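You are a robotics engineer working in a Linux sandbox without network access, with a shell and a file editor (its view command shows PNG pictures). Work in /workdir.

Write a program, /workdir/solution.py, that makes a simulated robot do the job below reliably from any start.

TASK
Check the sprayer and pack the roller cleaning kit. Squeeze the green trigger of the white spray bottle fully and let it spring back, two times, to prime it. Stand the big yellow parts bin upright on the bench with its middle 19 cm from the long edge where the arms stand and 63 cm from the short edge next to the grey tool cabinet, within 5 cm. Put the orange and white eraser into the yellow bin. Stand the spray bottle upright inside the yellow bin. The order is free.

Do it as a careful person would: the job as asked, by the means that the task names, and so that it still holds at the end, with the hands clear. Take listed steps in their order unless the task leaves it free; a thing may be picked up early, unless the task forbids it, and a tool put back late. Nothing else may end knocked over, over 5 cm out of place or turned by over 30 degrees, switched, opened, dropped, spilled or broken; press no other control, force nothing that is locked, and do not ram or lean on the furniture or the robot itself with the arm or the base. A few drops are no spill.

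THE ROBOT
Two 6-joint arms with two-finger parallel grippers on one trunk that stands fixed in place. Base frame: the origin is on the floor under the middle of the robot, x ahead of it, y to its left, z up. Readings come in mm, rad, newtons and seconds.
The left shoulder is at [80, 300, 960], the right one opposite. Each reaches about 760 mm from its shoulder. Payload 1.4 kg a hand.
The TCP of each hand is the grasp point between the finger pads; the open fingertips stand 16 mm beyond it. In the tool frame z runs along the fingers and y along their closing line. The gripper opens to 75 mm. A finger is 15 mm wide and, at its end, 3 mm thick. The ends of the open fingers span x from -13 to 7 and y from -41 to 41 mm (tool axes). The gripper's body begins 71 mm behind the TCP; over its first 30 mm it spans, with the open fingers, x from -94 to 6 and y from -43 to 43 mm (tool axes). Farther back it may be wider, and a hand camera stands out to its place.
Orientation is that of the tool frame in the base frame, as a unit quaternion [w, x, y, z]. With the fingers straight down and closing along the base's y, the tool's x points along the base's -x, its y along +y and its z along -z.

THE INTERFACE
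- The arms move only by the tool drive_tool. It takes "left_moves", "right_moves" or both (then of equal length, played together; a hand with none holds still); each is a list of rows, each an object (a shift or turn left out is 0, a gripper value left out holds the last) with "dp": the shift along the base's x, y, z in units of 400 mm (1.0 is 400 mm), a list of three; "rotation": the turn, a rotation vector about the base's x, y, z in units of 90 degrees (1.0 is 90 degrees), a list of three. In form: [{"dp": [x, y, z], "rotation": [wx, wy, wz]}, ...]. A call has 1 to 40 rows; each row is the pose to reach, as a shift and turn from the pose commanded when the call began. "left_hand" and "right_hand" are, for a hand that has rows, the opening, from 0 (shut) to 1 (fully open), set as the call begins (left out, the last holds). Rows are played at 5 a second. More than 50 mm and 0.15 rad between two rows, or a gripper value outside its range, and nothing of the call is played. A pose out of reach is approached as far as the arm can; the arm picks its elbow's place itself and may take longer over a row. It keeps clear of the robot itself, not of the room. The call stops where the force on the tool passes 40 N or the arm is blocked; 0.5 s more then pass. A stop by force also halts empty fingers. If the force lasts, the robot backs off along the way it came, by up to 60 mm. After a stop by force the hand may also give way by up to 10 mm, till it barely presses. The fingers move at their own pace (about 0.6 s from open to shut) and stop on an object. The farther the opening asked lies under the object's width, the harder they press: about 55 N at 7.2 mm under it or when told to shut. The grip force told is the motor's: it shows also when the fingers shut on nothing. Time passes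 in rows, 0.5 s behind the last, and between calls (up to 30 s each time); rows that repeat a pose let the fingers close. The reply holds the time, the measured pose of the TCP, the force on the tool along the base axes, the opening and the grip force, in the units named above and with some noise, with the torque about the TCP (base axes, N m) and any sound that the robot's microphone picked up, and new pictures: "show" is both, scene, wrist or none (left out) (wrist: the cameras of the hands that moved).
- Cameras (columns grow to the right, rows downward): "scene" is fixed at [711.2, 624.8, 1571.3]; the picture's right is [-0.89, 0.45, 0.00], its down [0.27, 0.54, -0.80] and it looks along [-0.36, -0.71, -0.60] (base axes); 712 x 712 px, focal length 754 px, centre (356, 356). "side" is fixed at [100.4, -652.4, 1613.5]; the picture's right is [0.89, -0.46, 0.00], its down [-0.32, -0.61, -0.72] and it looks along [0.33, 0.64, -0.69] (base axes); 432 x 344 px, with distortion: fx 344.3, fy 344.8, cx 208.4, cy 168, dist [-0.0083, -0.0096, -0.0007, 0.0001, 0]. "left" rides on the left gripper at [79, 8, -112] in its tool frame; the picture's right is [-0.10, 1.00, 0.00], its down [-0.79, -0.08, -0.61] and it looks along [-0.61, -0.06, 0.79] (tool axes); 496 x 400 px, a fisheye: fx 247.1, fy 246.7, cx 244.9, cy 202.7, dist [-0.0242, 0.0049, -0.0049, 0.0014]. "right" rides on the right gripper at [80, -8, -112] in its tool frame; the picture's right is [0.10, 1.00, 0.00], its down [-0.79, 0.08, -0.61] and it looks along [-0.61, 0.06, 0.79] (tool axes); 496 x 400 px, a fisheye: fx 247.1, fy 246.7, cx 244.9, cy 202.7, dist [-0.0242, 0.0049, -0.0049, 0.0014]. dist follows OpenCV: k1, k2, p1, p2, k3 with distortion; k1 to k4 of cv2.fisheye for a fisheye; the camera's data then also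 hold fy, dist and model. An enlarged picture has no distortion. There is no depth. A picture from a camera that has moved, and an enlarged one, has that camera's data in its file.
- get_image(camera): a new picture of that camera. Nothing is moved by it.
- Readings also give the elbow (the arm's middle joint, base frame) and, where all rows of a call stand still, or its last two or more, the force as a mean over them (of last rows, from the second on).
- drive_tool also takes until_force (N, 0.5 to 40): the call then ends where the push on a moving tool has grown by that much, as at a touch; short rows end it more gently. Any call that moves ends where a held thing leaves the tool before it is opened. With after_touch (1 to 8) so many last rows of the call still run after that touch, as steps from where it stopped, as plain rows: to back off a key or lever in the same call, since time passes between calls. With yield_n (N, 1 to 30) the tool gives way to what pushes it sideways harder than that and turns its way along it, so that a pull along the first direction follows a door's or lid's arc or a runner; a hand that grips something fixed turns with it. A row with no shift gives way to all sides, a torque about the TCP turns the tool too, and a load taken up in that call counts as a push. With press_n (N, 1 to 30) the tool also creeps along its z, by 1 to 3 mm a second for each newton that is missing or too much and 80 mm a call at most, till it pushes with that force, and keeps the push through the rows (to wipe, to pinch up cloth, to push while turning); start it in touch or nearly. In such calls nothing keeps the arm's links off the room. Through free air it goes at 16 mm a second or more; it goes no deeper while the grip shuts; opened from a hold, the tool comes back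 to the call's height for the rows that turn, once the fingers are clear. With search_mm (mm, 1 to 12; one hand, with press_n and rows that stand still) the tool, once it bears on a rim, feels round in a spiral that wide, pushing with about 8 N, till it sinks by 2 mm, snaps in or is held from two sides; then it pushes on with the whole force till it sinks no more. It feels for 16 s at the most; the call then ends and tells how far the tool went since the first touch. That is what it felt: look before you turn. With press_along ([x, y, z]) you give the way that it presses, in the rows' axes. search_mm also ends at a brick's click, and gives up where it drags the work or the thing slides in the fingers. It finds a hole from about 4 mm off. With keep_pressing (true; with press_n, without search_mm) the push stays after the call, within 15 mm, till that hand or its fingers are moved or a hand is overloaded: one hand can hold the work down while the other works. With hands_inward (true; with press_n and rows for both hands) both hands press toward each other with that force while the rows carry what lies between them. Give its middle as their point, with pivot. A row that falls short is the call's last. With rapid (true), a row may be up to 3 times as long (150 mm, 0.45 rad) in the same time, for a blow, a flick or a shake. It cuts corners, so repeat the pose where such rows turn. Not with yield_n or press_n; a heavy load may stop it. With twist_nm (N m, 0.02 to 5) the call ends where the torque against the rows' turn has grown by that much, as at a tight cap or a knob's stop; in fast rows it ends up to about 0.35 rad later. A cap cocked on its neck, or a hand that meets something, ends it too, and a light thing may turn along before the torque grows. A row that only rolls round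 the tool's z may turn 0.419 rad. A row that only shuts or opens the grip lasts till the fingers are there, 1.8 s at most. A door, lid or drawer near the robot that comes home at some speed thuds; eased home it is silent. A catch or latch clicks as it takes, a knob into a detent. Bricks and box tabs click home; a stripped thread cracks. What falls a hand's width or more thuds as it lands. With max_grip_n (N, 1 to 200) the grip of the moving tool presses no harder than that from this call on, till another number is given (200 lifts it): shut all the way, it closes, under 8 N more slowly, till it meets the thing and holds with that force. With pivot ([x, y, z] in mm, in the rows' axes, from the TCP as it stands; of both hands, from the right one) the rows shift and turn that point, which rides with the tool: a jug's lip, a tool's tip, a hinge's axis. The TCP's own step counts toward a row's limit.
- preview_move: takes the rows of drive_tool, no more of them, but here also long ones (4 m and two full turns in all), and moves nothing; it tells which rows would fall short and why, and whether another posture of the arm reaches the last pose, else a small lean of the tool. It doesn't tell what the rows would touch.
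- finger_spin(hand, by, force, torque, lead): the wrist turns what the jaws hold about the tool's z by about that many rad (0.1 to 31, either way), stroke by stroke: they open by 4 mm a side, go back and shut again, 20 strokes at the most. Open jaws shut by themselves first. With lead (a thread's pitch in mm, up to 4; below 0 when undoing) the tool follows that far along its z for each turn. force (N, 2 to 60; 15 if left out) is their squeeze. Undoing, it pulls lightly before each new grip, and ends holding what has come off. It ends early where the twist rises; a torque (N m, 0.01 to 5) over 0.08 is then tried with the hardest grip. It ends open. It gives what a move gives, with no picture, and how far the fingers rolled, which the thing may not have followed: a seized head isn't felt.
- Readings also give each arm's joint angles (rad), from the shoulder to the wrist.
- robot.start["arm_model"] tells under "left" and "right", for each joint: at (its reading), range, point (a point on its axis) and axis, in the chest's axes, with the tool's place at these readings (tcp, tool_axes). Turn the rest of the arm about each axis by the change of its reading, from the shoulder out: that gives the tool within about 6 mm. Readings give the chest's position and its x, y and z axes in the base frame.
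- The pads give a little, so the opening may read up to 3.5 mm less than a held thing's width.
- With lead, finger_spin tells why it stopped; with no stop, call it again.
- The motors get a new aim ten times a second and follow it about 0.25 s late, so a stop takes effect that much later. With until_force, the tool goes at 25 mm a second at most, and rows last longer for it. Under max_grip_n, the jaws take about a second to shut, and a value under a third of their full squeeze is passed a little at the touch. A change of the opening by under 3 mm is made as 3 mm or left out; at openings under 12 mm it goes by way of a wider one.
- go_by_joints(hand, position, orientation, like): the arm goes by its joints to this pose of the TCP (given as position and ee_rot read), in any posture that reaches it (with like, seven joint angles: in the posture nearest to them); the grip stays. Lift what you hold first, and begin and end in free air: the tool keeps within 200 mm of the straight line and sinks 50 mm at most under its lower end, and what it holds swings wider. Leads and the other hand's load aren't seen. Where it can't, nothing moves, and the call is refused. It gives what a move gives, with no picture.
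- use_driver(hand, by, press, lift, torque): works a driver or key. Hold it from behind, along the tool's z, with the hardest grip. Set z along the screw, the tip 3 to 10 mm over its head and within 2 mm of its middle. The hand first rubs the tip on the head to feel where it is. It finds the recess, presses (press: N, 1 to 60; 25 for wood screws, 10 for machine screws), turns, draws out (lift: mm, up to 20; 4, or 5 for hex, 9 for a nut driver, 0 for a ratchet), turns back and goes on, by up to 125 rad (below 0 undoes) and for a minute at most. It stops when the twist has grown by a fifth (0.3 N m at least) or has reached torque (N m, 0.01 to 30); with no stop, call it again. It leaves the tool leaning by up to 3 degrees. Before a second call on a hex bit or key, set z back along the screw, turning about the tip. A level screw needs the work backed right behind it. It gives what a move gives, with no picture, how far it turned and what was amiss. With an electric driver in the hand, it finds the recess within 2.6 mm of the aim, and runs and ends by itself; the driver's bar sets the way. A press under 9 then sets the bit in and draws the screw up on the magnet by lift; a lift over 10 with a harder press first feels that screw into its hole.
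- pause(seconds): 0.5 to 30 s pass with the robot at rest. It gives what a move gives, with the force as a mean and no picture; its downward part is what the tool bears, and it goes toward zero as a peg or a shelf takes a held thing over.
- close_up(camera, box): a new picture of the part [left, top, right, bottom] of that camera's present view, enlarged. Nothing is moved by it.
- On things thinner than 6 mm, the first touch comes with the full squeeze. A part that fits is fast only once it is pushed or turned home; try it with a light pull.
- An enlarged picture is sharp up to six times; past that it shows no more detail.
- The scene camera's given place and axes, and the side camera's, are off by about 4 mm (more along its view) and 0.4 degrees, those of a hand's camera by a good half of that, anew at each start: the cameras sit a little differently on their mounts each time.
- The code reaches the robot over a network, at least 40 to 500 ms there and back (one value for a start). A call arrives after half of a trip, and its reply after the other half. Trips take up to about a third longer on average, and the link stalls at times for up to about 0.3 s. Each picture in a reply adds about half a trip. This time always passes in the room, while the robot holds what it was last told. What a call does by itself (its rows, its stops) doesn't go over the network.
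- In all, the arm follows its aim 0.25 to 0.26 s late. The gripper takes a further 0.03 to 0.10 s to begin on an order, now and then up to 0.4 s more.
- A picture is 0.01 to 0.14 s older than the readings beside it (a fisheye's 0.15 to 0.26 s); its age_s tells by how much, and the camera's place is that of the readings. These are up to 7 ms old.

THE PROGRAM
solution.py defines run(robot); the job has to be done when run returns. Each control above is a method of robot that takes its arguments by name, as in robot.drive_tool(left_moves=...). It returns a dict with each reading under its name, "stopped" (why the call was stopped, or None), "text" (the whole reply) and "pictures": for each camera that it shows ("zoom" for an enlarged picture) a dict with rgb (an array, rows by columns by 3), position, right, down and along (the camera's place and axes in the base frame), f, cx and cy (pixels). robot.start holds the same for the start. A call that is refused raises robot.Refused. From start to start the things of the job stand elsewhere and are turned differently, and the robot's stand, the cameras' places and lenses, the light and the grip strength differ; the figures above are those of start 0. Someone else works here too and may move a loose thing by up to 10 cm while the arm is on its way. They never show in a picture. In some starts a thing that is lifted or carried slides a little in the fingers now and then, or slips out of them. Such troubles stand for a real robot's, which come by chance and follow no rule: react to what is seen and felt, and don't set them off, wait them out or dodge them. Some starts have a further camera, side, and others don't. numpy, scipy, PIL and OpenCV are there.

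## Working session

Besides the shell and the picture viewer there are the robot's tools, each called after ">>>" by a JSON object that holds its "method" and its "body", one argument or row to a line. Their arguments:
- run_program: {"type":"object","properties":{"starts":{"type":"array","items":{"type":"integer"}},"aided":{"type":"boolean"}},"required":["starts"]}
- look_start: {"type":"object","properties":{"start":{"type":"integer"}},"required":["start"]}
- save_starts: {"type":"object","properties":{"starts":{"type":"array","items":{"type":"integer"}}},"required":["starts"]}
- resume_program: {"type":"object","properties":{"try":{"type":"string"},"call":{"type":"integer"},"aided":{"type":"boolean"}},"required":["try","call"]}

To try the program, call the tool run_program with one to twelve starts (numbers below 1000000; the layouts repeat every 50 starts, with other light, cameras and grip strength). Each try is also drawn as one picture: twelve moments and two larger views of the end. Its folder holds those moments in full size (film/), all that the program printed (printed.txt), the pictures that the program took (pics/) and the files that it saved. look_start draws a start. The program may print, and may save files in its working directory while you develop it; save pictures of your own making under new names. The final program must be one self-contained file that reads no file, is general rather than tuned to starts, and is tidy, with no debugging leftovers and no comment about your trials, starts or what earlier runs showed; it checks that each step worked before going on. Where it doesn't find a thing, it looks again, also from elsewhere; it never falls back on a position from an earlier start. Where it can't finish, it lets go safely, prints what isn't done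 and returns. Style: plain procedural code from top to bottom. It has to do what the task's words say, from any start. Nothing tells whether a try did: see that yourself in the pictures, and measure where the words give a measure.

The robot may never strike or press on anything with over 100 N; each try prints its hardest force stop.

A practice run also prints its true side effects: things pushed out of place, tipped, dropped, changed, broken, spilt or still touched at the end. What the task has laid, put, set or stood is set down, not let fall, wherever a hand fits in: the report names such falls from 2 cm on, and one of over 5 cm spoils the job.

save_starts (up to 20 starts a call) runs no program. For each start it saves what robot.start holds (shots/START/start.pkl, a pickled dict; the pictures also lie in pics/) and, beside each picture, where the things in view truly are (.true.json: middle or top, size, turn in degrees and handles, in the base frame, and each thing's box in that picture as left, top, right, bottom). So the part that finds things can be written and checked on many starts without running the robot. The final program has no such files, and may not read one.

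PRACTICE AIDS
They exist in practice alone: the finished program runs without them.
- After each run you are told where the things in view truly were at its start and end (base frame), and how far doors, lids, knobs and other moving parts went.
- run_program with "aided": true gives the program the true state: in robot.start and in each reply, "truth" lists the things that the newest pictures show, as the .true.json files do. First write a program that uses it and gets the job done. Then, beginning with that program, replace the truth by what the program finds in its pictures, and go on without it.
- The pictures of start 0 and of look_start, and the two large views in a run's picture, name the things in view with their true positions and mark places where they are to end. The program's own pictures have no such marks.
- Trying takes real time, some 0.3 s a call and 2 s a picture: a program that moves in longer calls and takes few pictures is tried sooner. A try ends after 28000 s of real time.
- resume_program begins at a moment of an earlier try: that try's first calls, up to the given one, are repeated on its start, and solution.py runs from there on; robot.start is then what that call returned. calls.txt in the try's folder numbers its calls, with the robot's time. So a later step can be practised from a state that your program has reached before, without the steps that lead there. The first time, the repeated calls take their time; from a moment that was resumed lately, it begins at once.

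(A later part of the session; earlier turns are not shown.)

```bash
cd /workdir && sed -n 150,290p runs/012_start59/dbg.txt | cut -c1-190
```

```text
    t237 r [ 468. -131.  994.] err [ 0.5  0.5 -2.8] [-0.3  0.5  0.3] lead [13.  0. 20.] F [ 3.  3. -2.] op 2.7  
    t239 r [ 472. -133.  978.] err [ 4.2 -1.2 11. ] [-0.8 -1.4  0.2] lead [2. 2. 2.] F [4. 3. 2.] op 2.7  
    t241 r [ 471. -133.  977.] err [-0.9  0.  -0.4] [-0.3  0.2  0.2] lead [1. 0. 0.] F [-2. -1. -2.] op 2.7  
  #45 REST [ 3.3 -1.2 -0.4] T [569, -123] y-130.0 t0 z860.0
    t243 r [ 471. -133.  977.] err [0.  0.  0.1] [0. 0. 0.] lead [ 0.  0. -0.] F [ 1. -1. -0.] op 2.7  
    t245 r [ 471. -133.  977.]  lead [ 0. -0. -0.] F [-2. -1. -2.] op 39.9  
    t248 r [ 426.  -99. 1039.] err [ 1.  -0.3 -1.2] [-0.2  0.2  0.1] lead [-1.  0.  1.] F [-0. -2. -2.] op 39.9  
  #46 right bin [ 567.5 -118.4  866.3] y140 lean [-1.  -1.5] s 0.95 T [569, -123] y-130.0 t0 z860.0
    t251 r [ 282. -220. 1072.] err [0.9 0.2 1.5] [ 0.1 -0.  -0.3] lead [-1. -0. -2.] F [2. 1. 2.] op 39.9  
  #47 right bin [ 569.1 -124.2  860.8] y139 lean [-1.9 -0.6] s 0.96 T [569, -123] y-130.0 t0 z860.0
  #48 right bin [ 568.8 -124.4  861.1] y139 lean [-1.8 -0.7] s 0.95 T [569, -123] y-130.0 t0 z860.0
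    t256 l [444. -17. 996.] err [-2.3  1.2 -4. ] [ 0.2  1.1 -0.5] lead [ 2. -1.  4.] F [-3.  3. -2.] op 21.0  
  #49 left bin [ 567.5 -125.3  868.1] y141 lean [0.7 3.3] s 0.81 T [569, -123] y-130.0 t0 z860.0
  home_in 6 off [-65.2  -4.   80.5] [ 1.4 -2.6 -2.1]
    t259 l [520. -87. 975.] err [ 0.6 -0.8 -2.8] [ 0.4  0.3 -0.2] lead [-1.  1.  3.] F [ 6. -4.  2.] op 21.0  
  #50 left bin [ 567.2 -124.4  869.1] y141 lean [0.4 3.4] s 0.91 T [569, -123] y-130.0 t0 z860.0
  home_in 6 off [-1.3  0.1 -4. ] [-0.4 -0.8 -0.4]
    t262 l [523. -90. 907.] err [ 0.6 -2.   2.6] [-0.2  0.3 -0.3] lead [-1.  2. -3.] F [ 4. -3.  2.] op 21.0  
    t265 l [523. -90. 892.] err [ 0.3 -2.2  6.9] [-0.2  0.  -0.3] lead [-0.  2. -7.] F [ 5. -5.  4.] op 21.0  
    t266 l [523. -91. 892.] err [ 0.2 -1.   0.4] [ 0.1  0.3 -0. ] lead [-0.  1. -0.] F [-8.  5. -2.] op 21.0  
  #51 REST [ 0.5 -3.2  1.3] T [520, -84] y-40.0 t1 z865.0
    t268 l [523. -92. 892.] err [ 0.5 -0.5  0.1] [-0.1  0.  -0. ] lead [-0.  0. -0.] F [-10.   9.  -1.] op 21.0  
    t270 l [524. -92. 893.]  lead [-1.  1. -1.] F [-1.  0. -0.] op 31.9  
    t273 l [479. -52. 972.] err [  1.6  -4.1 -10.4] [0.4 0.7 0.2] lead [-2.  4. 10.] F [ 5. -5.  2.] op 31.9  
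    t277 l [ 499.  -69. 1044.] err [  1.5  -1.3 -11.3] [0.6 1.2 1. ] lead [-1.  1. 11.] F [ 5. -3.  1.] op 31.9  
  #52 left bin [ 574.2 -130.9  867.3] y140 lean [0.8 2.3] s 0.88 T [569, -123] y-130.0 t0 z860.0
  #53 left eraser [518.6 -98.8 874.2] y-41 lean [ 0.4 -0.7] s 0.88 T [521, -85] y-40.0 t0 z864.0
eraser in bin frame raw [67.9  4.   5.7] 179.89836314482534
eraser in bin frame [67.   4.6  3.5] 179.89836314482534 T [61.2  1.7]
  #54 right bin [ 568.6 -123.9  861.3] y139 lean [-1.8 -0.6] s 0.96 T [569, -123] y-130.0 t0 z860.0
free spot (-38, 12) 17.943669015306142
easiest sprayer -1.0 (array([ -6.,   0., 206.]), array([1., 0., 0.]))
easiest sprayer -1.0 (array([ -6.,   0., 206.]), array([1., 0., 0.]))
TROUBLE the sprayer's collar is out of reach
    t283 l [ 243.  148. 1069.] err [ 2.2 -1.7 -1.3] [ 0.  -0.1 -0.5] lead [-2.  2.  1.] F [ 1. -2.  2.] op 31.9  
  #55 right bin [ 569.  -123.8  860.5] y139 lean [-1.9 -0.5] s 0.96 T [569, -123] y-130.0 t0 z860.0
  #56 scene sprayer [638.7 106.4 860. ] y92 lean [ 0. -0.] s 0.18 T [590, 424] y-118.0 t0 z860.0
  #57 side sprayer none T [590, 424] y-118.0 t0 z860.0
    t288 l [ 286.  238. 1097.] err [-1.6 -1.1 -2.9] [ 0.1  1.1 -0.8] lead [2. 1. 3.] F [ 0. -1.  2.] op 31.9  
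  #59 left sprayer [596.3 422.9 867.7] y63 lean [-0.2  2.2] s 0.93 T [590, 424] y-118.0 t0 z860.0
    t293 l [ 241.  150. 1065.] err [-0.3  0.1 -5.4] [ 0.1  0.6 -0. ] lead [ 0. -0.  5.] F [-1.  2. -4.] op 31.9  
  #60 right bin [ 569.  -123.7  860.5] y139 lean [-1.9 -0.6] s 0.96 T [569, -123] y-130.0 t0 z860.0
free spot (-38, 12) 17.943669015306142
easiest sprayer 10.443072683742995 (array([ -6.,   0., 206.]), array([1., 0., 0.]))
easiest sprayer 10.443072683742995 (array([ -6.,   0., 206.]), array([1., 0., 0.]))
    t299 l [ 550.  335. 1071.] err [-1.9 -2.3 -2.8] [-0.6  0.6 -1.1] lead [2. 2. 3.] F [-4.  0. -0.] op 31.9  
    t301 l [ 552.  335. 1073.]  lead [0. 2. 1.] F [-1.  0.  0.] op 68.0  
  #61 left sprayer [594.4 433.5 862.8] y62 lean [-4.  -1.6] s 0.87 T [590, 424] y-118.0 t0 z860.0
  home_in 15 off [ 4.1  8.4 10.8] [-0.5 -3.7 -2.6]
  home_in 4 off [ 3.6  8.9 65.8] [-0.5 -3.7 -2.6]
    t304 l [ 573.  395. 1069.] err [-2.  -2.3 -0.2] [-0.6  0.3 -0.3] lead [2. 2. 0.] F [-2. -0.  0.] op 68.0  
  #62 left sprayer [590.7 428.5 866.8] y61 lean [-3.6 -1. ] s 0.77 T [590, 424] y-118.0 t0 z860.0
  home_in 4 off [-4.4  0.8 -3. ] [ 0.7 -0.   0.1]
    t306 l [ 574.  394. 1068.] err [ 3.4  1.  -4.6] [-0.1 -0.   0.2] lead [-1.  1.  5.] F [ 4. -1.  0.] op 68.0  
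    t307 l [ 572.  393. 1070.] err [ 1.   0.7 -2.3] [-0.   0.2  0.2] lead [-2.  1.  7.] F [ 5. -1. -0.] op 68.0  
  #63 left sprayer [590.8 426.7 867.5] y60 lean [-3.5 -0.6] s 0.77 T [590, 424] y-118.0 t0 z860.0
  home_in 4 off [-3.1  0.2 -2.5] [ 1.   0.2 -0.4]
    t310 l [ 585.  419. 1074.] err [-2.4 -2.6  0.1] [-0.3 -0.2 -0. ] lead [ 2.  3. -0.] F [-6. -0. -0.] op 68.0  
    t311 l [ 587.  422. 1073.] err [-0.4  0.7 -0.2] [-0.3 -0.  -0.3] lead [3. 2. 0.] F [-5. -0.  0.] op 68.0  
  #64 SEAT s 0.58 [2.1 1.1 1.2] [-0.   4.5  0.2] grip [1. 0.] T [590, 424] y-118.0 t0 z860.0
    t314 l [ 588.  422. 1073.]  lead [ 2.  2. -0.] F [-4. -1.  0.] op 32.5  
    t316 l [ 588.  422. 1076.] err [-0.2 -0.9  2.7] [-0.2 -0.7 -0. ] lead [ 0.  0. 56.] F [ 0. -0. -7.] op 32.5  
    t319 l [ 589.  421. 1097.] err [  1.2  -1.5 -14.3] [-0.7  1.  -0.6] lead [-4.  1. 74.] F [  1.   0. -10.] op 32.5  
    t320 l [ 581.  422. 1185.] err [-6.7 -0.6 73.9] [ -0.5 -12.8  -0.5] lead [ 1.  1. -0.] F [ 1. -0.  2.] op 0.0 stopped in row 5 (left hand): the held thing left the tool; the commanded po
TROUBLE the left arm was stopped in row 5 (left hand): the held thing left the tool; the commanded pose is now the measured one
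    t322 l [ 581.  422. 1186.] err [-0.1  0.   0.3] [0. 0. 0.] lead [ 0.  0. -0.] F [ 0.  1. -1.] op 0.0  
    t324 l [ 581.  422. 1186.]  lead [ 0.  0. -0.] F [-0.  0. -1.] op 68.0  
    t326 l [ 542.  345. 1169.] err [ 4.2  1.3 -3.8] [ 0.2  0.6 -0.2] lead [-4. -1.  4.] F [ 4. -1.  1.] op 68.0  
    t331 l [ 246.  150. 1071.] err [ 4.8 -0.   1.1] [ 0.1 -0.5  0.3] lead [-5.  0. -1.] F [ 4. -1.  4.] op 68.0  
  #65 right bin [ 569.  -123.2  859.9] y139 lean [-2.  -0.5] s 0.96 T [569, -123] y-130.0 t0 z860.0
  #67 scene sprayer [572.7 439.3 860. ] y61 lean [0. 0.] s 0.90 T [577, 424] y-121.0 t0 z860.0
  #68 right bin [ 569.3 -123.3  859.7] y139 lean [-2.  -0.5] s 0.96 T [569, -123] y-130.0 t0 z860.0
free spot (-38, 12) 17.943669015306142
easiest sprayer 13.482749152184178 (array([ -6.,   0., 206.]), array([1., 0., 0.]))
easiest sprayer 13.482749152184178 (array([ -6.,   0., 206.]), array([1., 0., 0.]))
    t339 l [ 527.  353. 1069.] err [ 0.  -1.8  3. ] [-0.1 -0.  -0.6] lead [-0.  2. -3.] F [-1. -1.  1.] op 68.0  
    t341 l [ 527.  353. 1069.]  lead [ 0.  2. -3.] F [-1.  0.  1.] op 68.0  
  #69 left sprayer [579.  429.2 868.8] y62 lean [-1.9  2.2] s 0.89 T [577, 424] y-121.0 t0 z860.0
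  home_in 15 off [ -5.9 -10.3  -4.3] [-0.8  1.  -2.6]
  home_in 4 off [-5.9 -9.5 50.7] [-0.8  1.  -2.6]
    t344 l [ 556.  393. 1077.] err [-3.1 -0.4  2.5] [ 0.2 -0.   0.1] lead [ 3.  0. -2.] F [-4. -0. -0.] op 68.0  
  #70 left sprayer [578.2 428.7 867.9] y62 lean [-2.3  2.5] s 0.81 T [577, 424] y-121.0 t0 z860.0
  home_in 4 off [ 3.5 -2.   1.1] [-0.1  0.3 -0.5]
    t346 l [ 559.  393. 1074.] err [ 0.3  0.1 -0.4] [ 0.  -0.1 -0.1] lead [ 3.  0. -2.] F [-6.  0. -1.] op 68.0  
  #71 left sprayer [577.9 428.8 868. ] y61 lean [-2.1  2.6] s 0.82 T [577, 424] y-121.0 t0 z860.0
  home_in 4 off [-0.6  0.8 -0.3] [0.3 0.2 0.2]
    t348 l [ 572.  421. 1077.] err [-2.8 -2.3  2.6] [-0.1 -0.7 -0. ] lead [ 3.  2. -3.] F [-6.  0. -1.] op 68.0  
    t349 l [ 575.  424. 1073.] err [-0.   0.8 -0.7] [-0.   0.1  0.2] lead [ 3.  1. -2.] F [-4.  0. -2.] op 68.0  
  #72 SEAT s 0.62 [-0.9  0.2  0.5] [-0.3  0.6  1.1] grip [1. 0.] T [577, 424] y-121.0 t0 z860.0
    t352 l [ 576.  425. 1074.]  lead [ 2.  1. -3.] F [-5. -1.  0.] op 32.5  
    t355 l [ 575.  424. 1077.] err [-0.3 -0.4  2.6] [-0.  -0.6  0. ] lead [ 1.  1. 54.] F [-0.  1. -7.] op 32.5  
    t357 l [ 578.  424. 1102.] err [ 2.4 -0.5 -9.9] [ 0.   0.8 -0.1] lead [-5.  1. 67.] F [ -0.   0. -11.] op 32.5  
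    t359 l [ 577.  424. 1112.] err [ 1.3 -0.6 -0.5] [-0.2  0.5 -0.1] lead [-7.  2. 68.] F [  0.  -0. -10.] op 32.5  
  #73 SEAT s 0.69 [-4.1  0.1 -3.1] [-0.4  3.   1.8] grip [1. 0.] T [578, 424] y-121.0 t1 z893.0
    t366 l [ 453.   70. 1108.] err [-2.3  1.6 -4.1] [0.1 1.1 0.4] lead [-0. -0. 88.] F [ -3.   2. -10.] op 32.5  
  #74 right bin [ 569.1 -123.2  859.8] y139 lean [-2.  -0.5] s 0.96 T [569, -123] y-130.0 t0 z860.0
  #75 SEAT s 0.65 [-2.  -0.1 -1.2] [ 1.2  0.9 -0.1] grip [1. 0.] T [461, 70] y138.0 t2 z883.0
    t374 l [ 587. -158. 1107.] err [ -4.8   4.  -77.4] [ 8.7  9.8 -0.6] lead [-14.  12. 188.] F [ 2. -2. -7.] op 32.5 stopped in row 27 (left hand): the arm was blocked; the commanded pose i
TROUBLE the left arm was stopped in row 27 (left hand): the arm was blocked; the commanded pose is now the measured one
    t383 l [ 582.  425. 1190.] err [ 6.5  0.5 78. ] [10.  -6.1  3.4] lead [ -9.   0. -21.] F [ -6.   0. -10.] op 32.5  
    t384 l [ 582.  426. 1190.]  lead [ -9.  -1. -21.] F [ -7.  -0. -10.] op 32.5  
    t387 l [ 582.  426. 1181.] err [ 6.7  1.9 79.6] [ 9.7 -6.3  4.3] lead [ -8.  -1. -23.] F [-2.  0. -6.] op 32.5  
    t390 l [ 582.  423. 1095.] err [ 6.  -1.7 -6. ] [ 0.3  0.1 -0.2] lead [ -7.   3. -16.] F [ 6. -1. -8.] op 32.3  
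    t391 l [ 576.  424. 1102.] err [ 0.3 -0.5  0.7] [ 0.2 -0.2 -0.3] lead [ -8.   4. -17.] F [ 6. -1. -7.] op 32.3  
    t394 l [ 583.  428. 1131.] err [ 7.2  3.6 75.9] [ 9.9 -5.9  3.8] lead [ -5.  -3. -20.] F [-6.  1. -8.] op 32.3  
    t396 l [ 587.  432. 1151.] err [ 4.3  4.2 19.8] [7.1 4.  4.5] lead [ -4.  -4. -20.] F [-6.  1. -8.] op 32.3  
  #76 REST [11.5  7.8 76.7] T [592, 453] y-118.0 t15 z924.0
    t399 l [ 593.  436. 1170.] err [ 6.3  3.8 18.7] [5.1 2.9 3. ] lead [ -6.  -4. -19.] F [-4.  2. -7.] op 32.3  
    t401 l [ 597.  431. 1205.]  lead [-10.   2. -54.] F [ 5. -1. -2.] op 68.5  thud
OUT OF REACH ['row 3 (row 3: joint 4 at its end (1 is at the shoulder); short by 13.0 mm and 0.017 rad)']
    t403 l [ 588.  416. 1225.] err [21.6 60.  60. ] [ 3.5 -1.8 -0.2] lead [0. 0. 0.] F [ 2.  0. -0.] op 68.5  
    t408 l [ 243.  147. 1081.] err [ 2.2 -2.7 11. ] [-1.2 -1.3  1.1] lead [ -2.   3. -11.] F [ 2. -0.  2.] op 68.5  
  #77 right bin [509.1  22.7 902.4] y139 lean [-1.7 -0.8] s 0.38 T [606, 245] y-162.0 t0 z860.0
  #78 scene bin [605.9 250.5 860. ] y107 lean [-0. -0.] s 0.95 T [606, 245] y-162.0 t0 z860.0
  #79 scene sprayer none T [774, 464] y-101.0 t91 z855.0
  #80 side sprayer none T [774, 464] y-101.0 t91 z855.0
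    t413 l [ 283.  236. 1110.] err [-3.7 -2.7  9.9] [-1.  -0.6  0.5] lead [  4.   3. -10.] F [-0.  1.  2.] op 68.5  
  #81 left sprayer none T [774, 464] y-101.0 t91 z855.0
    t416 l [ 241.  147. 1077.] err [ 0.3 -2.6  7.2] [-1.  -0.8  1.1] lead [-0.  3. -7.] F [-1.  1. -4.] op 68.5  
    t419 r [ 287. -240. 1101.] err [-0.3 -0.5  1.2] [ 0.1  0.5 -0.3] lead [ 0.  1. -1.] F [-1.  0.  2.] op 39.9  
  #82 right sprayer none T [774, 464] y-101.0 t91 z855.0
    t422 r [ 282. -220. 1069.] err [ 0.8 -0.1 -1.1] [ 0.1 -0.3 -0.5] lead [-1.  0.  1.] F [-2. -2. -3.] op 39.9  
    t424 l [ 224.  131. 1110.] err [-2.3 -2.2 10.5] [-1.2  0.2  0.7] lead [  2.   2. -10.] F [-0. -0.  4.] op 68.5  
  #83 left sprayer none T [774, 464] y-101.0 t91 z855.0
    t428 l [ 239.  146. 1078.] err [-2.  -3.1  7.7] [-0.7 -0.8  0.6] lead [ 2.  3. -8.] F [-1.  0. -2.] op 68.5  
    t430 r [ 227. -135. 1101.] err [ 0.4 -0.6  1.4] [ 0.2  0.4 -0.6] lead [-0.  1. -1.] F [ 1. -1.  3.] op 39.9  
  #84 right sprayer none T [774, 464] y-101.0 t91 z855.0
    t434 r [ 281. -220. 1070.] err [ 0.4 -0.2  0.4] [-0.1 -0.1 -0. ] lead [-0.  0. -0.] F [-2.  1. -2.] op 39.9  
    t437 l [ 277.  377. 1110.] err [-3.9 -3.3  9.9] [-0.6 -1.   0.3] lead [  4.   3. -10.] F [ 1. -2.  4.] op 68.5  
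  #85 left sprayer none T [774, 464] y-101.0 t91 z855.0
    t441 l [ 239.  147. 1078.] err [-1.7 -2.6  7.5] [-1.1 -0.8  1. ] lead [ 2.  3. -8.] F [-1.  2. -3.] op 68.5  
    t444 r [ 280. -380. 1102.] err [-0.4  0.9  1.6] [ 0.1  0.4 -0.1] lead [ 0. -1. -2.] F [0. 2. 2.] op 39.9  
  #86 right sprayer none T [774, 464] y-101.0 t91 z855.0
    t448 r [ 283. -222. 1070.] err [ 1.8 -1.8 -0.3] [ 0.  -0.2 -0.7] lead [-2.  2.  0.] F [-1. -2. -2.] op 39.9  
TROUBLE the sprayer was not found
  #87 scene bin [606.  250.5 860. ] y108 lean [-0. -0.] s 0.94 T [606, 245] y-162.0 t0 z860.0
  #88 scene sprayer none T [774, 464] y-101.0 t91 z855.0
  #89 side sprayer none T [774, 464] y-101.0 t91 z855.0
    t452 l [ 284.  236. 1110.] err [-3.1 -3.   9.8] [-1.  -0.3  0.3] lead [  3.   3. -10.] F [ 0. -3.  3.] op 68.5  
  #90 left sprayer none T [774, 464] y-101.0 t91 z855.0
    t456 l [ 240.  148. 1079.] err [-1.4 -2.1  8.8] [-1.1 -0.7  1. ] lead [ 1.  2. -9.] F [-2.  1. -3.] op 68.5  
```

```bash
cd /workdir && cat src/p5_look.py
```

```text
# ---------------------------------------------------------------- looking

def view_of(cell, camera, picture):
    if camera not in cell["arms"]:
        return make_view(picture)
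    tool = tool_now(cell, camera)
    view = make_view(picture, tool, opening_now(cell, camera))
    view["position"] += tool[:3, :3] @ cell["mounts"][camera]
    return view


def look(cell, camera):
    reply = cell["robot"].get_image(camera=camera)
    note_picture(cell, camera, reply)  #DBG
    return view_of(cell, camera, reply["pictures"][camera])


def look_closely(cell, camera, point, radius):
    """An enlarged picture of the room round a point; the plain one where that point is not in view."""
    first = cell["first views"][camera]
    if camera in cell["arms"]:
        point = apply(first["tool"] @ np.linalg.inv(tool_now(cell, camera)), point)
    size = np.array(first["rgb"].shape[1::-1])
    centre = project(first, point)
    half = np.clip(radius / pixel_size(first, point) * size / size[1], size / 14, size / 3)
    if (centre < 0).any() or (centre > size).any():
        return look(cell, camera)
    centre = np.clip(centre, half, size - half)
    reply = cell["robot"].close_up(camera=camera, box=[int(edge) for edge in np.r_[centre - half, centre + half]])
    note_picture(cell, camera, reply)  #DBG
    return view_of(cell, camera, reply["pictures"]["zoom"])


def measure_mount(cell, hand):
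    """Find how the hand's camera truly sits, from where it shows the open fingertips against the wall."""
    tool = tool_now(cell, hand)
    view = look_closely(cell, hand, apply(tool, [7, 0, 10]), 48)
    ahead, across = np.meshgrid(np.arange(30, -10, -0.2), np.arange(-55, 55, 0.2), indexing="ij")
    flat = np.stack([np.full_like(ahead, 7.0), across, ahead], axis=-1)
    grey = sample(view["smooth"].mean(2), project(view, apply(tool, flat)))
    dark = grey < (np.percentile(grey, 2) + np.median(grey)) / 2
    patches = cv2.connectedComponents(dark.astype(np.uint8))[1]
    camera = apply(np.linalg.inv(tool), view["position"])
    rows, gaps = [], []
    for side in (-1, 1):
        roots = patches[-1][dark[-1] & (np.abs(across[-1] - side * 39) < 10)]
        if len(roots) == 0:
            return False
        finger = patches == np.bincount(roots).argmax()
        front = ahead[finger].max()
        seen = np.array([7.0, across[finger & (ahead > front - 1.5)].mean(), front])
        ray = unit(seen - camera)
        rows.append(np.eye(3) - np.outer(ray, ray))
        gaps.append(rows[-1] @ (np.array([7.0, side * (opening_now(cell, hand) / 2 + 1.2), 14.5]) - camera))
    offset = np.linalg.lstsq(np.vstack(rows), np.concatenate(gaps), rcond=None)[0]
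    note('mount', offset)  #DBG
    if np.linalg.norm(offset) > 14:
        return False
    cell["mounts"][hand] = cell["mounts"][hand] + offset
    return True


def edge_points(view, lines):
    """Where scan lines on the bench's plane, which run from outside inward, first pass onto the wood."""
    pixels = project(view, lines)
    usable = in_sight(view, pixels.reshape(-1, 2), 1e4).reshape(pixels.shape[:2])
    wood = sample(view["wood"], pixels) > 0
    plain = ~wood & (sample(view["yellow"], pixels) < 0)
    inside, outside = (np.lib.stride_tricks.sliding_window_view(part & usable, 9, axis=1).all(2)
                       for part in (wood, plain))
    first = inside & (np.cumsum(inside, axis=1) == 1)
    return lines[:, 9:-8][outside[:, :-9] & first[:, 9:]]


def straight_line(points, along):
    """The line, within 15 degrees of along, that most points lie on: a point, its direction, their number."""
    best = np.zeros(len(points), bool)
    for azimuth in heading(along) + np.arange(-15, 15.1, 0.5):
        offsets = points @ direction(azimuth + 90)
        near = np.abs(offsets[:, None] - offsets) < 4
        if len(points) and near.sum(1).max() > best.sum():
            best = near[near.sum(1).argmax()]
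    if best.sum() < 8:
        return None
    middle = points[best].mean(0)
    way = np.linalg.svd(points[best] - middle)[2][0]
    return middle, way * np.sign(way @ along), best.sum()


def long_edge_in(view):
    """The bench's edge toward the robot. From outside the wood ends at the lower rim of the top."""
    x, y = np.meshgrid(np.arange(200, 600, 2.0), np.arange(-800, 800, 8.0))
    line = straight_line(edge_points(view, np.stack([x, y, np.full_like(x, BENCH_Z)], axis=-1)), direction(90))
    if line is None or (line[0] - view["position"]) @ np.cross(line[1], UP) < 0:
        return line
    return on_level(view, project(view, line[0]), BENCH_Z - BENCH_TOP) + UP * BENCH_TOP, line[1], line[2]


def short_edge_in(view, bench):
    """The bench's right-hand end. bench: a pose on the long edge with x across the bench."""
    y, x = np.meshgrid(np.arange(-1000, -400, 2.0), np.arange(20, 260, 4.0))
    return straight_line(edge_points(view, apply(bench, np.stack([x, y, 0 * x], axis=-1))), bench[:3, 0])


def foot_on(line, point):
    middle, along, _ = line
    return middle + along * ((point - middle) @ along)


def trued(view, seen, known):
    """A hand's picture with its camera put where it must be for a thing seen in it to stand where it is known."""
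    change = known @ np.linalg.inv(seen)
    return dict(view, position=apply(change, view["position"]), axes=view["axes"] @ change[:3, :3].T,
                tool=change @ view["tool"])


def spot_with(cell, camera, name):
    """Search one camera's picture for a thing, and then an enlargement. Gives its pose and how well that fits."""
    model, rests = MODELS[name], [make_pose(UP * BENCH_Z)]
    view = look(cell, camera)
    pose, score = search(view, model, rests)
    if score > 0.3 and name != "bin":
        view = look_closely(cell, camera, apply(pose, model["middle"]), 2.0 * model["radius"])
        pose, score = best_of([search(view, model, rests), fit(view, model, pose)])
    note_fit(cell, name, view, pose, score)  #DBG
    if pose is not None and view["tool"] is not None:
        pose = upright(pose, view["tool"][:3, 3])
    return pose, score


def locate(cell, name):
    """Find a thing: with the fixed cameras, and while in doubt with the free hands' cameras from several places.

    A thing that was missed again and again is looked for from elsewhere first.
    """
    lookouts = [(camera, None) for camera in cell["fixed cameras"]]
    lookouts += [(hand, tucked(cell, hand, side * azimuth, 20 if name == "sprayer" else 60, 240))
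                 for azimuth in (-15, -45, 20) for hand, side in (("left", 1), ("right", -1))
                 if cell["holds"][hand] is None]
    pose, score, first = None, 0.0, cell["misses"][name] // 2
    for camera, lookout in lookouts[first:] + lookouts[:first]:
        if lookout is not None:
            travel(cell, camera, lookout)
        pose, score = best_of([(pose, score), spot_with(cell, camera, name)])
        if lookout is not None:
            tuck(cell, camera)
        if score > 0.85:
            break
    if score < 0.7:
        raise Failed(f"the {name} was not found")
    cell["places"][name] = pose
    return pose


def fit_near(view, model, expected, tilt, spin):
    found = fit(view, model, expected, tilt, spin)
    if found[1] > 0.85:
        return found
    return best_of([found, fit(view, model, best_shift(view, model, expected)[1], tilt, spin)])


def glimpse(cell, hand, name, expected, tilt, reach):
    """The pose of a thing near where it is expected, as the hand's camera and readings have it; else None."""
    model = MODELS[name]
    spin, least = (4.0, 0.55) if name == "sprayer" else (15.0, 0.68)
    if name == "bin":
        view = look(cell, hand)
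    else:
        view = look_closely(cell, hand, apply(expected, model["middle"]), 1.7 * model["radius"] + 0.3 * reach)
    pose, score = fit_near(view, model, expected, tilt, spin)
    note_fit(cell, name, view, pose, score)  #DBG
    return pose if score > least and alike(model, pose, expected, reach, 30) else None


def see_from_hand(cell, hand, name, expected, tilt=3.0, reach=60.0):
    pose = glimpse(cell, hand, name, expected, tilt, reach)
    if pose is None:
        cell["misses"][name] += 1
        raise Failed(f"the {name} is not where it was seen")
    return pose


def aim(tool, seen, grip):
    """The readings at which the tool stands at grip (a pose in the thing's frame), the thing being upright.

    A thing that seems to lean shows how the hand is turned against its readings; the way to it is turned back.
    """
    return make_pose((upright(seen, tool[:3, 3]) @ grip)[:3, 3], (seen @ grip)[:3, :3])


def home_in(cell, hand, name, stops, grip):
    """Close in on a grip, looking and correcting at each stop: a pose in the thing's frame and the mm allowed.

    Gives the readings at which the tool will be at the grip, and notes where the thing stands.
    """
    tool = tool_now(cell, hand)
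    seen = see_from_hand(cell, hand, name, cell["places"][name])
    for stop, allowed in stops:
        for _ in range(3):
            target = aim(tool, seen, stop)
            note('  home_in', allowed, 'off', (np.linalg.inv(tool) @ target)[:3, 3], turn_vector((np.linalg.inv(tool) @ target)[:3, :3]))  #DBG
            if near(tool, target, allowed):
                break
            go(cell, hand, [target], 18, allowed)
            tool = tool_now(cell, hand)
            seen = see_from_hand(cell, hand, name, target @ np.linalg.inv(stop), 1.0, 25)
    cell["places"][name] = upright(seen, tool[:3, 3])
    return aim(tool, seen, grip)
```

```bash
cd /workdir && cat src/p6_steps.py
```

```text
# ---------------------------------------------------------------- taking and setting down

def easiest(cell, hand, name, grips, back):
    """The first of the grips that leaves ample room, else the one that leaves most; and that room."""
    pose, best = cell["places"][name], (None, -np.inf)
    for grip in grips:
        room = ease(cell["arms"][hand], [backed(pose @ grip, back), pose @ grip], obstacles_but(cell, name))
        best = best_of([best, (grip, room)])
        if room > 15:
            break
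    note('easiest', name, best[1], None if best[0] is None else (best[0][:3, 3], best[0][:3, 2]))  #DBG
    return best


def reach_for(cell, hand, name, grip, opening, stops):
    """Bring the open fingers round a thing."""
    travel(cell, hand, backed(cell["places"][name] @ grip, stops[0][0]))
    set_fingers(cell, hand, opening)
    target = home_in(cell, hand, name, [(backed(grip, short), allowed) for short, allowed in stops], grip)
    cell["engaged"][hand] = True
    go(cell, hand, [target], 12, stops[-1][1] * 0.6)
    if not near(tool_now(cell, hand), target, 12):
        raise Failed(f"the {hand} hand did not get to the {name}")


def take(cell, hand, name, opening, widths, load_n):
    """Shut the fingers on a thing and lift it a little. Gives the readings at which it stood."""
    width = set_fingers(cell, hand, 0)
    if not widths[0] < width < widths[1]:
        set_fingers(cell, hand, opening)
        raise Failed(f"the fingers did not close on the {name}")
    stood = tool_now(cell, hand)
    cell["holds"][hand] = {"name": name, "widths": widths, "opening": opening, "way back": [stood]}
    if load_n:
        bear(cell, hand, load_n)
    carry(cell, hand, [shifted(stood, LIFT * UP)], 10, 8)
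    return stood


def holding(cell, hand):
    hold = cell["holds"][hand]
    return hold is not None and hold["widths"][0] < opening_now(cell, hand) < hold["widths"][1]


def check_hold(cell, hand):
    if not holding(cell, hand):
        raise Failed(f"the {cell['holds'][hand]['name']} slipped in the fingers")


def carry(cell, hand, poses, step=20.0, within=None):
    go(cell, hand, poses, step, within)
    cell["holds"][hand]["way back"][:0] = poses[::-1]
    check_hold(cell, hand)


def set_down(cell, hand, rest):
    """Lower the held thing past where it should rest at these readings, hand its weight over and let go."""
    past = 6 + 2 * cell["loads"][hand]
    go(cell, hand, [shifted(rest, (past + 8) * UP)], 12, 5)
    follow(cell, hand, [shifted(rest, -past * UP)], 7, False)
    bear(cell, hand, 0.0)
    note_rest(cell, hand, rest)  #DBG
    let_go(cell, hand)


def let_go(cell, hand):
    bear(cell, hand, 0.0)
    set_fingers(cell, hand, cell["holds"][hand]["opening"])
    cell["holds"][hand] = None


def withdraw(cell, hand, distance=90.0):
    go(cell, hand, [backed(tool_now(cell, hand), distance)], 18)
    cell["engaged"][hand] = False


def turned_along(arm, stood, before, after):
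    """The readings that keep a held thing upright when it goes from one resting pose to another.

    The hand droops in the arm's plane, so its readings have to allow for that plane's turn.
    """
    moved = after @ np.linalg.inv(before) @ stood
    droops = [turn(DROOP * forward(arm, inverse(arm, pose)[0])[2][3]) for pose in (stood, moved)]
    axes = droops[1].T @ moved[:3, :3] @ stood[:3, :3].T @ droops[0] @ stood[:3, :3]
    return make_pose(moved[:3, 3], axes)


def on_bench(pose):
    return make_pose([pose[0, 3], pose[1, 3], BENCH_Z], turn(UP * heading(pose[:3, 0])))


# ---------------------------------------------------------------- the bench

def find_long_edge(views):
    """A pose on the long edge with x across the bench, from pictures that agree on it; else None."""
    points = []
    for view in views:
        line = long_edge_in(view)
        if line is not None:
            middle, along, _ = line
            points += ([middle - 200 * along, middle + 200 * along] if view["tool"] is None
                       else [foot_on(line, view["tool"][:3, 3])])
    while len(points) >= 2:
        x, y, _ = np.array(points).T
        slope, offset = np.polyfit(y, x, 1)
        misses = np.abs(x - offset - slope * y)
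        if misses.max() < 12:
            return make_pose([offset, 0, BENCH_Z], turn(UP * heading([1, -slope])))
        points.pop(misses.argmax())
    return None


def find_short_edge(cell, along):
    """A point of the bench's right-hand end, or None, as the right hand sees it from a place on the long edge.

    The bin in the same picture shows how the hand truly stands.
    """
    travel(cell, "right", cell["bench"] @ make_pose([10, along, 180], hand_axes(-22, 70)))
    view = look(cell, "right")
    note_keep()  #DBG
    tuck(cell, "right")
    known = locate(cell, "bin")
    seen, score = fit_near(view, BIN, known, 4.0, 8.0)
    if score > 0.85 and alike(BIN, seen, known, 55, 12):
        view = trued(view, seen, known)
    line = short_edge_in(view, cell["bench"])
    note('short edge: bin score', score, (seen - known)[:3, 3], line)  #DBG
    return None if line is None else foot_on(line, known[:3, 3])


def find_goal(cell):
    """Find the bench's two edges and measure the bin's place from them."""
    bench = find_long_edge(cell["first views"].values())
    if bench is None:
        bench = find_long_edge([look(cell, camera) for camera in cell["first views"]])
    if bench is None:
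        raise Failed("the bench's long edge was not found")
    cell["bench"] = bench
    for lookout in (-480, -580, -680):
        end = find_short_edge(cell, lookout)
        if end is not None:
            along = apply(np.linalg.inv(bench), end)[1] + GOAL_FROM_SHORT_EDGE
            cell["goal"] = packing_place(cell, apply(bench, [GOAL_FROM_LONG_EDGE, along, 0]))
            note('short edge', end, 'GOAL', cell['goal'][:3, 3])  #DBG
            tuck(cell, "right")
            return
    raise Failed("the bench's short edge was not found")


# ---------------------------------------------------------------- the sprayer

def sprayer_grip(azimuth, along, height):
    """A level grip in the sprayer's frame, with the fingertips a little past its neck."""
    return backed(make_pose([along, 0, height], hand_axes(azimuth, 0)), 6)


TRIGGER_GRIPS = [sprayer_grip(azimuth, 14.5, 200) for azimuth in (90, -90)]
SIDE_GRIPS = [sprayer_grip(azimuth, 0, 200) for azimuth in (90, -90)]
END_GRIPS = [sprayer_grip(azimuth, 0, 206) for azimuth in (0, 180)]
SPRAYER_STOPS = [(90, 15), (35, 4)]
COLLAR_WIDTHS = (28, 37)
SPRAYER_WEIGHT_N = 6.5
LIFT = 38.0
OVER_FRONT = 110.0


def working_room(cell, pose):
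    """How freely the left hand can both squeeze the sprayer and take it lengthwise, with the other work clear."""
    arm, obstacles = cell["arms"]["left"], obstacles_but(cell, "sprayer")
    rooms = [max(ease(arm, [backed(pose @ grip, SPRAYER_STOPS[0][0]), pose @ grip], obstacles) for grip in grips)
             for grips in (TRIGGER_GRIPS, END_GRIPS)]
    return min(*rooms, (level_gap(pose, cell["places"]["eraser"]) - 150) / 3, (level_gap(pose, cell["goal"]) - 380) / 3)


def take_sprayer(cell, grip):
    opening = 52 if abs(grip[1, 2]) > 0.5 else 68
    reach_for(cell, "left", "sprayer", grip, opening, SPRAYER_STOPS)
    note_seat(cell, grip)  #DBG
    stood = take(cell, "left", "sprayer", opening, COLLAR_WIDTHS, SPRAYER_WEIGHT_N)
    note_seat(cell, grip)  #DBG
    level = cell["places"]["sprayer"] @ grip
    return stood if near(stood, level, 18) else level


def leave_sprayer(cell, grip):
    """Draw the open hand away from the standing sprayer, by the way that it is seen to stand."""
    tool = tool_now(cell, "left")
    seen = see_from_hand(cell, "left", "sprayer", tool @ np.linalg.inv(grip), 3.0, 40)
    cell["places"]["sprayer"] = on_bench(upright(seen, tool[:3, 3]))
    go(cell, "left", [aim(tool, seen, backed(grip, short)) for short in (15, SPRAYER_STOPS[0][0])], 14)
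    cell["engaged"]["left"] = False


def park_sprayer(cell):
    """Stand the sprayer aside, turned so that the left hand can reach both its trigger and its collar."""
    arm, before = cell["arms"]["left"], on_bench(cell["places"]["sprayer"])
    grip, room = easiest(cell, "left", "sprayer", END_GRIPS + SIDE_GRIPS, SPRAYER_STOPS[0][0])
    if room < 0:
        raise Failed("the sprayer's collar is out of reach")
    wrist = inverse(arm, before @ grip)[0][4]
    options = []
    for across, along, swing in itertools.product((140, 195), (420, 490, 560), (-45, 45)):
        spot = apply(cell["bench"], [across, along, 0])
        after = make_pose(spot, turn(UP * (bearing(cell, "left", spot) + swing - heading(grip[:3, 2]))))
        twist = abs(inverse(arm, after @ grip)[0][4] - wrist)
        options.append((min(working_room(cell, after), 12) - 2 * twist - level_gap(after, before) / 200, after))
    after = max(options, key=lambda option: option[0])[1]
    note('park at', after[:3, 3], heading(after[:3, 0]), [round(o[0]) for o in options])  #DBG
    stood = take_sprayer(cell, grip)
    rest = turned_along(arm, stood, on_bench(cell["places"]["sprayer"]), after)
    carry(cell, "left", [shifted(rest, LIFT * UP)], 16)
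    note_seat(cell, grip)  #DBG
    set_down(cell, "left", rest)
    leave_sprayer(cell, grip)


def trigger_pulled(cell, grip):
    """How far the trigger is pulled, in degrees, from the left hand's picture."""
    pose = tool_now(cell, "left") @ np.linalg.inv(grip)
    view = look_closely(cell, "left", apply(pose, SPRAYER["middle"]), 1.7 * SPRAYER["radius"])
    scores = {pulled: fit(view, sprayer_model(pulled), pose, 2.0, 3.0)[1] for pulled in (0, 10, 20)}
    note('trigger', [round(float(f), 2) for f in scores.values()], _ST.get('cleaner spray trigger', {}).get('now'))  #DBG
    return max(scores, key=scores.get)


def prime_sprayer(cell):
    """Pinch trigger and collar together, to the stop, and let the trigger spring back, twice in all."""
    for needed in (5, 5, 2):
        if working_room(cell, cell["places"]["sprayer"]) < needed:
            park_sprayer(cell)
    grip, room = easiest(cell, "left", "sprayer", TRIGGER_GRIPS, SPRAYER_STOPS[0][0])
    if room < 0:
        raise Failed("the trigger is out of reach")
    reach_for(cell, "left", "sprayer", grip, 75, SPRAYER_STOPS)
    while cell["squeezes"] < SQUEEZES:
        width = set_fingers(cell, "left", 0, 7)
        clicked = "click" in str(cell["now"].get("heard"))
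        full = clicked or (45 < width < 54 and trigger_pulled(cell, grip) == 20)
        trigger_pulled(cell, grip)  #DBG
        set_fingers(cell, "left", 75, 7)
        if not full:
            raise Failed("the trigger was not pulled fully")
        cell["squeezes"] += 1
        if trigger_pulled(cell, grip) > 0:
            raise Failed("the trigger has not sprung back")
    leave_sprayer(cell, grip)


# ---------------------------------------------------------------- the bin

def wall_grip(middle, azimuth, dip, early):
    """A grip on a wall of the bin, so many mm before the middle of its rim, leaning along the wall."""
    axes = hand_axes(azimuth, dip)
    return make_pose(middle - early * direction(azimuth) - 25 * UP - 16 * axes[:, 2], axes)


WALL_GRIPS = ([wall_grip([0, side * 72.8, 125], azimuth, dip, early)
               for dip, early in ((62, 0), (48, 55), (38, 62)) for side in (-1, 1) for azimuth in (0, 180)]
              + [wall_grip([-113, 0, 125], azimuth, dip, early)
                 for dip, early in ((62, 0), (48, 20), (38, 28)) for azimuth in (90, -90)]
              + [wall_grip([113, 0, 72], azimuth, 62, -8) for azimuth in (90, -90)])
BIN_STOPS = [(80, 8)]
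WALL_WIDTHS = (0.3, 13)
BIN_WEIGHT_N = 2.5
BIN_FLOOR = 3.5


def eraser_grip(azimuth, dip):
    """A grip on the eraser with the fingertips just over the bench; across it, a little past its middle."""
    axes = hand_axes(azimuth, dip)
    ahead = 12 if azimuth % 180 == 0 else 0
    return make_pose(ahead * direction(azimuth) + UP * 1.5 - axes @ [7, 0, 16] * UP - axes @ [0, 0, 12] * (1 - UP), axes)


ERASER_LAY = make_pose([63, 0, 3], turn(UP * 180)) @ eraser_grip(0, 56)
ERASER_GATE = make_pose([62, 0, 110], hand_axes(180, 48))
BIN_APPROACH = shifted(ERASER_GATE, [95, 0, 30])
BIN_LOOKOUT = make_pose([90, 0, 195], hand_axes(180, 40, 90))


def sprayer_way(spot):
    """The tool's poses in the bin's frame from beside the low front, over it, to the sprayer's standing on a spot."""
    feet = [(215, -75, LIFT), (195, -28, OVER_FRONT), (110, 0, OVER_FRONT), (*spot, OVER_FRONT), (*spot, 3)]
    return [make_pose(foot, turn(UP * 180)) @ END_GRIPS[0] for foot in feet]


def packing_room(cell, pose):
    """How freely the left hand can pack the bin at this pose."""
    ways = (sprayer_way((-40, 0)), [BIN_LOOKOUT], [BIN_APPROACH, ERASER_GATE, ERASER_LAY])
    return min(ease(cell["arms"]["left"], [pose @ step for step in way]) for way in ways)


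def packing_place(cell, middle):
    """The bin's pose at its place: low front toward the left arm, and as little nearer to that as packing needs."""
    facing = bearing(cell, "left", middle) + 180
    for nearer in range(6, 27, 4):
        pose = make_pose(middle + nearer * direction(facing), turn(UP * facing))
        if packing_room(cell, pose) > 15:
            break
    note('nearer', nearer, middle)  #DBG
    return pose


def bin_way(before, after, twist):
    """Poses of the bin from one place to another, turning by twist degrees on the way."""
    return [make_pose(before[:3, 3] + part * (after - before)[:3, 3], turn(UP * part * twist) @ before[:3, :3])
            for part in np.linspace(0, 1, 7)]


def plan_bin_move(cell):
    """A grip and a way that bring the bin to its goal, low front toward the left arm, or else turn it most that way."""
    arm, before = cell["arms"]["right"], on_bench(cell["places"]["bin"])
    goal = cell["goal"]
    stage = shifted(goal, cell["bench"][:3, :3] @ [-50, -115, 0])
    ends = [goal @ make_pose([0, 0, 0], turn(UP * swing)) for swing in (0, 12, -12, 24, -24, 36)]
    ends = [end for end in ends if packing_room(cell, end) > min(8, packing_room(cell, goal) - 1)]
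    ends += [stage @ make_pose([0, 0, 0], turn(UP * (15 + side * swing)))
             for swing in range(0, 180, 15) for side in (1, -1)]
    obstacles = obstacles_but(cell, "bin")
    grips = [grip for grip in WALL_GRIPS if ease(arm, [backed(before @ grip, BIN_STOPS[0][0]), before @ grip], obstacles) > 3]
    for end, grip in itertools.product(ends, grips):
        twist = wrap(heading(end[:3, 0]) - heading(before[:3, 0]))
        way = bin_way(before, end, twist)
        poses = [backed(end @ grip, 70), end @ grip] + [shifted(pose @ grip, LIFT * UP) for pose in way[::-1]]
        if ease(arm, poses, obstacles) > 5:
            note('bin plan', [k for k, g in enumerate(WALL_GRIPS) if g is grip], way[-1][:3, 3], heading(way[0][:3, 0]), heading(way[-1][:3, 0]), ease(arm, poses))  #DBG
            return grip, way
    raise Failed("no way was found to move the bin")


def bin_is_placed(cell):
    pose = on_bench(cell["places"]["bin"])
    return level_gap(pose, cell["goal"]) < 20 and packing_room(cell, pose) > 0


def move_bin(cell):
    """Take the bin by a side wall with the right hand, carry it to its goal or a stage nearer, and look at it."""
    grip, way = plan_bin_move(cell)
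    reach_for(cell, "right", "bin", grip, 50, BIN_STOPS)
    before = on_bench(cell["places"]["bin"])
    stood = take(cell, "right", "bin", 40, WALL_WIDTHS, BIN_WEIGHT_N)
    twist = wrap(heading(way[1][:3, 0]) - heading(way[0][:3, 0])) * (len(way) - 1)
    twist += wrap(heading(way[0][:3, 0]) - heading(before[:3, 0]))
    rests = [turned_along(cell["arms"]["right"], stood, before, pose) for pose in bin_way(before, way[-1], twist)]
    carry(cell, "right", [shifted(rest, LIFT * UP) for rest in rests[1:]], 20)
    set_down(cell, "right", rests[-1])
    withdraw(cell, "right", 85)
    seen = see_from_hand(cell, "right", "bin", way[-1])
    cell["places"]["bin"] = on_bench(upright(seen, tool_now(cell, "right")[:3, 3]))
    tuck(cell, "right")


def place_bin(cell):
    """Move the bin until it is seen at its place. From then on the resting right hand keeps it in view."""
    for _ in range(4):
        if bin_is_placed(cell):
            cell["watched"] = see_from_hand(cell, "right", "bin", cell["places"]["bin"])
            return
        move_bin(cell)
    raise Failed("the bin could not be stood at its place")


def bin_has_stayed(cell):
    return cell["watched"] is not None and glimpse(cell, "right", "bin", cell["watched"], 0.5, 12) is not None


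def check_bin(cell):
    if not bin_has_stayed(cell):
        raise Failed("the bin has been moved")


# ---------------------------------------------------------------- packing

ERASER_GRIPS = [eraser_grip(azimuth, dip) for azimuths in ((0, 180), (90, -90))
                for dip in (56, 64, 48, 72) for azimuth in azimuths]
ERASER_STOPS = [(80, 15), (30, 4)]


def is_inside(pose):
    """Whether a pose in the bin's frame is over its floor."""
    return abs(pose[0, 3]) < 105 and abs(pose[1, 3]) < 65


def inspect_bin(cell):
    """Look into the bin with the left hand. Gives the eraser's pose in the bin's frame, or None."""
    pose = on_bench(cell["places"]["bin"])
    travel(cell, "left", pose @ BIN_LOOKOUT)
    about = tool_now(cell, "left")[:3, 3]
    seen = see_from_hand(cell, "left", "bin", pose)
    cell["places"]["bin"] = on_bench(upright(seen, about))
    view = look_closely(cell, "left", apply(seen, [30, 0, 0]), 130)
    eraser, score = search(view, ERASER, [make_pose(UP * apply(seen, [60, 0, 3])[2])])
    note_fit(cell, 'eraser', view, eraser, score)  #DBG
    if score < 0.45:
        return None
    inside = np.linalg.inv(seen) @ eraser
    middle, camera = apply(inside, ERASER["middle"]), apply(np.linalg.inv(seen), view["position"])
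    note('eraser in bin frame raw', inside[:3, 3], heading(inside[:3, 0]))  #DBG
    inside = shifted(inside, (middle - camera) * (BIN_FLOOR - inside[2, 3]) / (middle - camera)[2])
    note('eraser in bin frame', inside[:3, 3], heading(inside[:3, 0]), _inbin())  #DBG
    return inside if is_inside(inside) else None


def take_eraser(cell):
    """Pick the eraser up and hold it aside, which also clears the bin's place."""
    grip, room = easiest(cell, "left", "eraser", ERASER_GRIPS, ERASER_STOPS[0][0])
    if room < 0:
        raise Failed("the eraser is out of reach")
    widths = (8, 26) if abs(grip[1, 1]) > 0.5 else (57, 66)
    reach_for(cell, "left", "eraser", grip, min(75, widths[1] + 24), ERASER_STOPS)
    take(cell, "left", "eraser", widths[1] + 6, widths, 0.0)
    spot = cell["goal"][:3, 3] + cell["bench"][:3, :3] @ [-105, 315, 0]
    aside = make_pose(spot, turn(UP * (bearing(cell, "left", spot) - 20))) @ eraser_grip(0, 56)
    carry(cell, "left", [shifted(aside, LIFT * UP)])
    cell["holds"]["left"]["way back"] = [shifted(aside, LIFT * UP), aside]


def lay_eraser(cell):
    """Bring the held eraser over the bin's low front and lower it just behind that."""
    check_bin(cell)
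    tool, approach = tool_now(cell, "left"), cell["places"]["bin"] @ BIN_APPROACH
    carry(cell, "left", [shifted(tool, UP * (approach - tool)[2, 3]), approach], 28)
    cell["look into bin"] = True
    rest = home_in(cell, "left", "bin", [(ERASER_GATE, 6)], ERASER_LAY)
    check_hold(cell, "left")
    set_down(cell, "left", rest)
    withdraw(cell, "left", 110)


def free_spot(eraser):
    """Where in the bin the sprayer stands farthest from the eraser and the walls."""
    foot = np.array(ring(52, 29, 6, 0.8))
    spots = list(itertools.product(range(-50, 20, 4), range(-32, 33, 4)))
    gaps = [min(distance_to(ERASER, eraser, foot + [x, y, 0]).min() - 4, x + 56, 0.7 * (38 - abs(y))) for x, y in spots]
    note('free spot', spots[int(np.argmax(gaps))], max(gaps))  #DBG
    return spots[int(np.argmax(gaps))]


def sprayer_is_in_bin(cell):
    return is_inside(np.linalg.inv(cell["places"]["bin"]) @ cell["places"]["sprayer"])


def pack_sprayer(cell):
    """Take the sprayer lengthwise, bring it in over the low front and stand it behind the eraser."""
    arm, spot, fell_in = cell["arms"]["left"], free_spot(cell["eraser in bin"]), sprayer_is_in_bin(cell)
    if not fell_in and easiest(cell, "left", "sprayer", END_GRIPS, SPRAYER_STOPS[0][0])[1] < 3:
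        park_sprayer(cell)
    grip, _ = easiest(cell, "left", "sprayer", END_GRIPS, SPRAYER_STOPS[0][0])
    stood = take_sprayer(cell, grip)
    before = on_bench(cell["places"]["sprayer"])
    beside, *over, rest = (turned_along(arm, stood, before, cell["places"]["bin"] @ step @ np.linalg.inv(grip))
                           for step in sprayer_way(spot))
    if not fell_in:
        carry(cell, "left", [beside], 18)
        check_bin(cell)
        note_seat(cell, grip)  #DBG
        carry(cell, "left", over, 14, 10)
        note_seat(cell, grip)  #DBG
    set_down(cell, "left", rest)
    leave_sprayer(cell, grip)
    cell["sprayer packed"] = True
    tuck(cell, "left")


# ---------------------------------------------------------------- the job

SQUEEZES = 2
TRIES = 10


def get_ready(cell):
    """Draw both hands back from the bench and see how the left hand's camera sits."""
    for hand in cell["arms"]:
        tool = tool_now(cell, hand)
        go(cell, hand, [make_pose([tool[0, 3] - 35, tool[1, 3], max(tool[2, 3], BENCH_Z + 150)], tool[:3, :3]),
                        tucked(cell, hand)])
    go(cell, "left", [tucked(cell, "left", 0, -10)])
    measure_mount(cell, "left")
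    go(cell, "left", [tucked(cell, "left")])


def work(cell):
    """Do what is still to be done, going by where the things are found to be now."""
    if not cell["places"]:
        get_ready(cell)
    if not bin_has_stayed(cell):
        cell["watched"] = None
        locate(cell, "bin")
    locate(cell, "sprayer")
    if cell["goal"] is None:
        find_goal(cell)
    if not holding(cell, "left") and not cell["look into bin"]:
        locate(cell, "eraser")
        if cell["squeezes"] < SQUEEZES:
            prime_sprayer(cell)
        take_eraser(cell)
    if cell["watched"] is None:
        place_bin(cell)
    if holding(cell, "left"):
        lay_eraser(cell)
    if cell["eraser in bin"] is None:
        cell["eraser in bin"] = inspect_bin(cell)
    if cell["eraser in bin"] is None:
        cell["look into bin"] = False
        raise Failed("the eraser is not in the bin")
    if not cell["sprayer packed"]:
        check_bin(cell)
        pack_sprayer(cell)
        locate(cell, "sprayer")
    check_bin(cell)
    if not sprayer_is_in_bin(cell):
        cell["sprayer packed"] = False
        raise Failed("the sprayer does not stand in the bin")
    note_look(cell)  #DBG


def free_hand(cell, hand, keep):
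    """Go back the way that the hand came, set down what it holds unless that is to be kept, and draw back."""
    hold = cell["holds"][hand]
    if hold is not None and opening_now(cell, hand) > WALL_WIDTHS[0]:
        *way, rest = hold["way back"]
        if way:
            go(cell, hand, way, 18)
        hold["way back"] = way[-1:] + [rest]
        if hold["name"] == keep and holding(cell, hand):
            return
        set_down(cell, hand, rest)
    elif hold is not None:
        let_go(cell, hand)
    if cell["engaged"][hand]:
        withdraw(cell, hand)
    tuck(cell, hand)


def run(robot):
    start, hands = robot.start, ("left", "right")
    cell = {"robot": robot, "now": start, "places": {}, "goal": None, "watched": None, "squeezes": 0,
            "look into bin": False, "eraser in bin": None, "sprayer packed": False, "misses": dict.fromkeys(MODELS, 0),
            "arms": {hand: read_arm(start, hand) for hand in hands},
            "mounts": {hand: np.zeros(3) for hand in hands}, "loads": dict.fromkeys(hands, 0.0),
            "holds": dict.fromkeys(hands), "engaged": dict.fromkeys(hands, False),
            "fixed cameras": [camera for camera in ("scene", "side") if camera in start["pictures"]]}
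    cell["commands"] = {hand: tool_now(cell, hand) for hand in hands}
    cell["first views"] = {camera: view_of(cell, camera, picture) for camera, picture in start["pictures"].items()}
    note_begin()  #DBG
    for tries_left in reversed(range(TRIES)):
        try:
            work(cell)
            print("Done: the sprayer is primed and stands, with the eraser, in the bin at its place.")
            return
        except (Failed, robot.Refused) as trouble:
            print(f"Trouble: {trouble}.")
            note('TROUBLE', trouble)  #DBG
        for hand in hands:
            try:
                free_hand(cell, hand, "eraser" if tries_left else None)
            except (Failed, robot.Refused) as trouble:
                print(f"Trouble in drawing back: {trouble}.")
                note('TROUBLE in drawing back', trouble)  #DBG
    steps = {"prime the sprayer": cell["squeezes"] >= SQUEEZES, "stand the bin at its place": cell["watched"] is not None,
             "put the eraser into the bin": cell["eraser in bin"] is not None,
             "stand the sprayer in the bin": cell["sprayer packed"]}
    print("Not done:", ", ".join(step for step, done in steps.items() if not done) or "the last check")
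```

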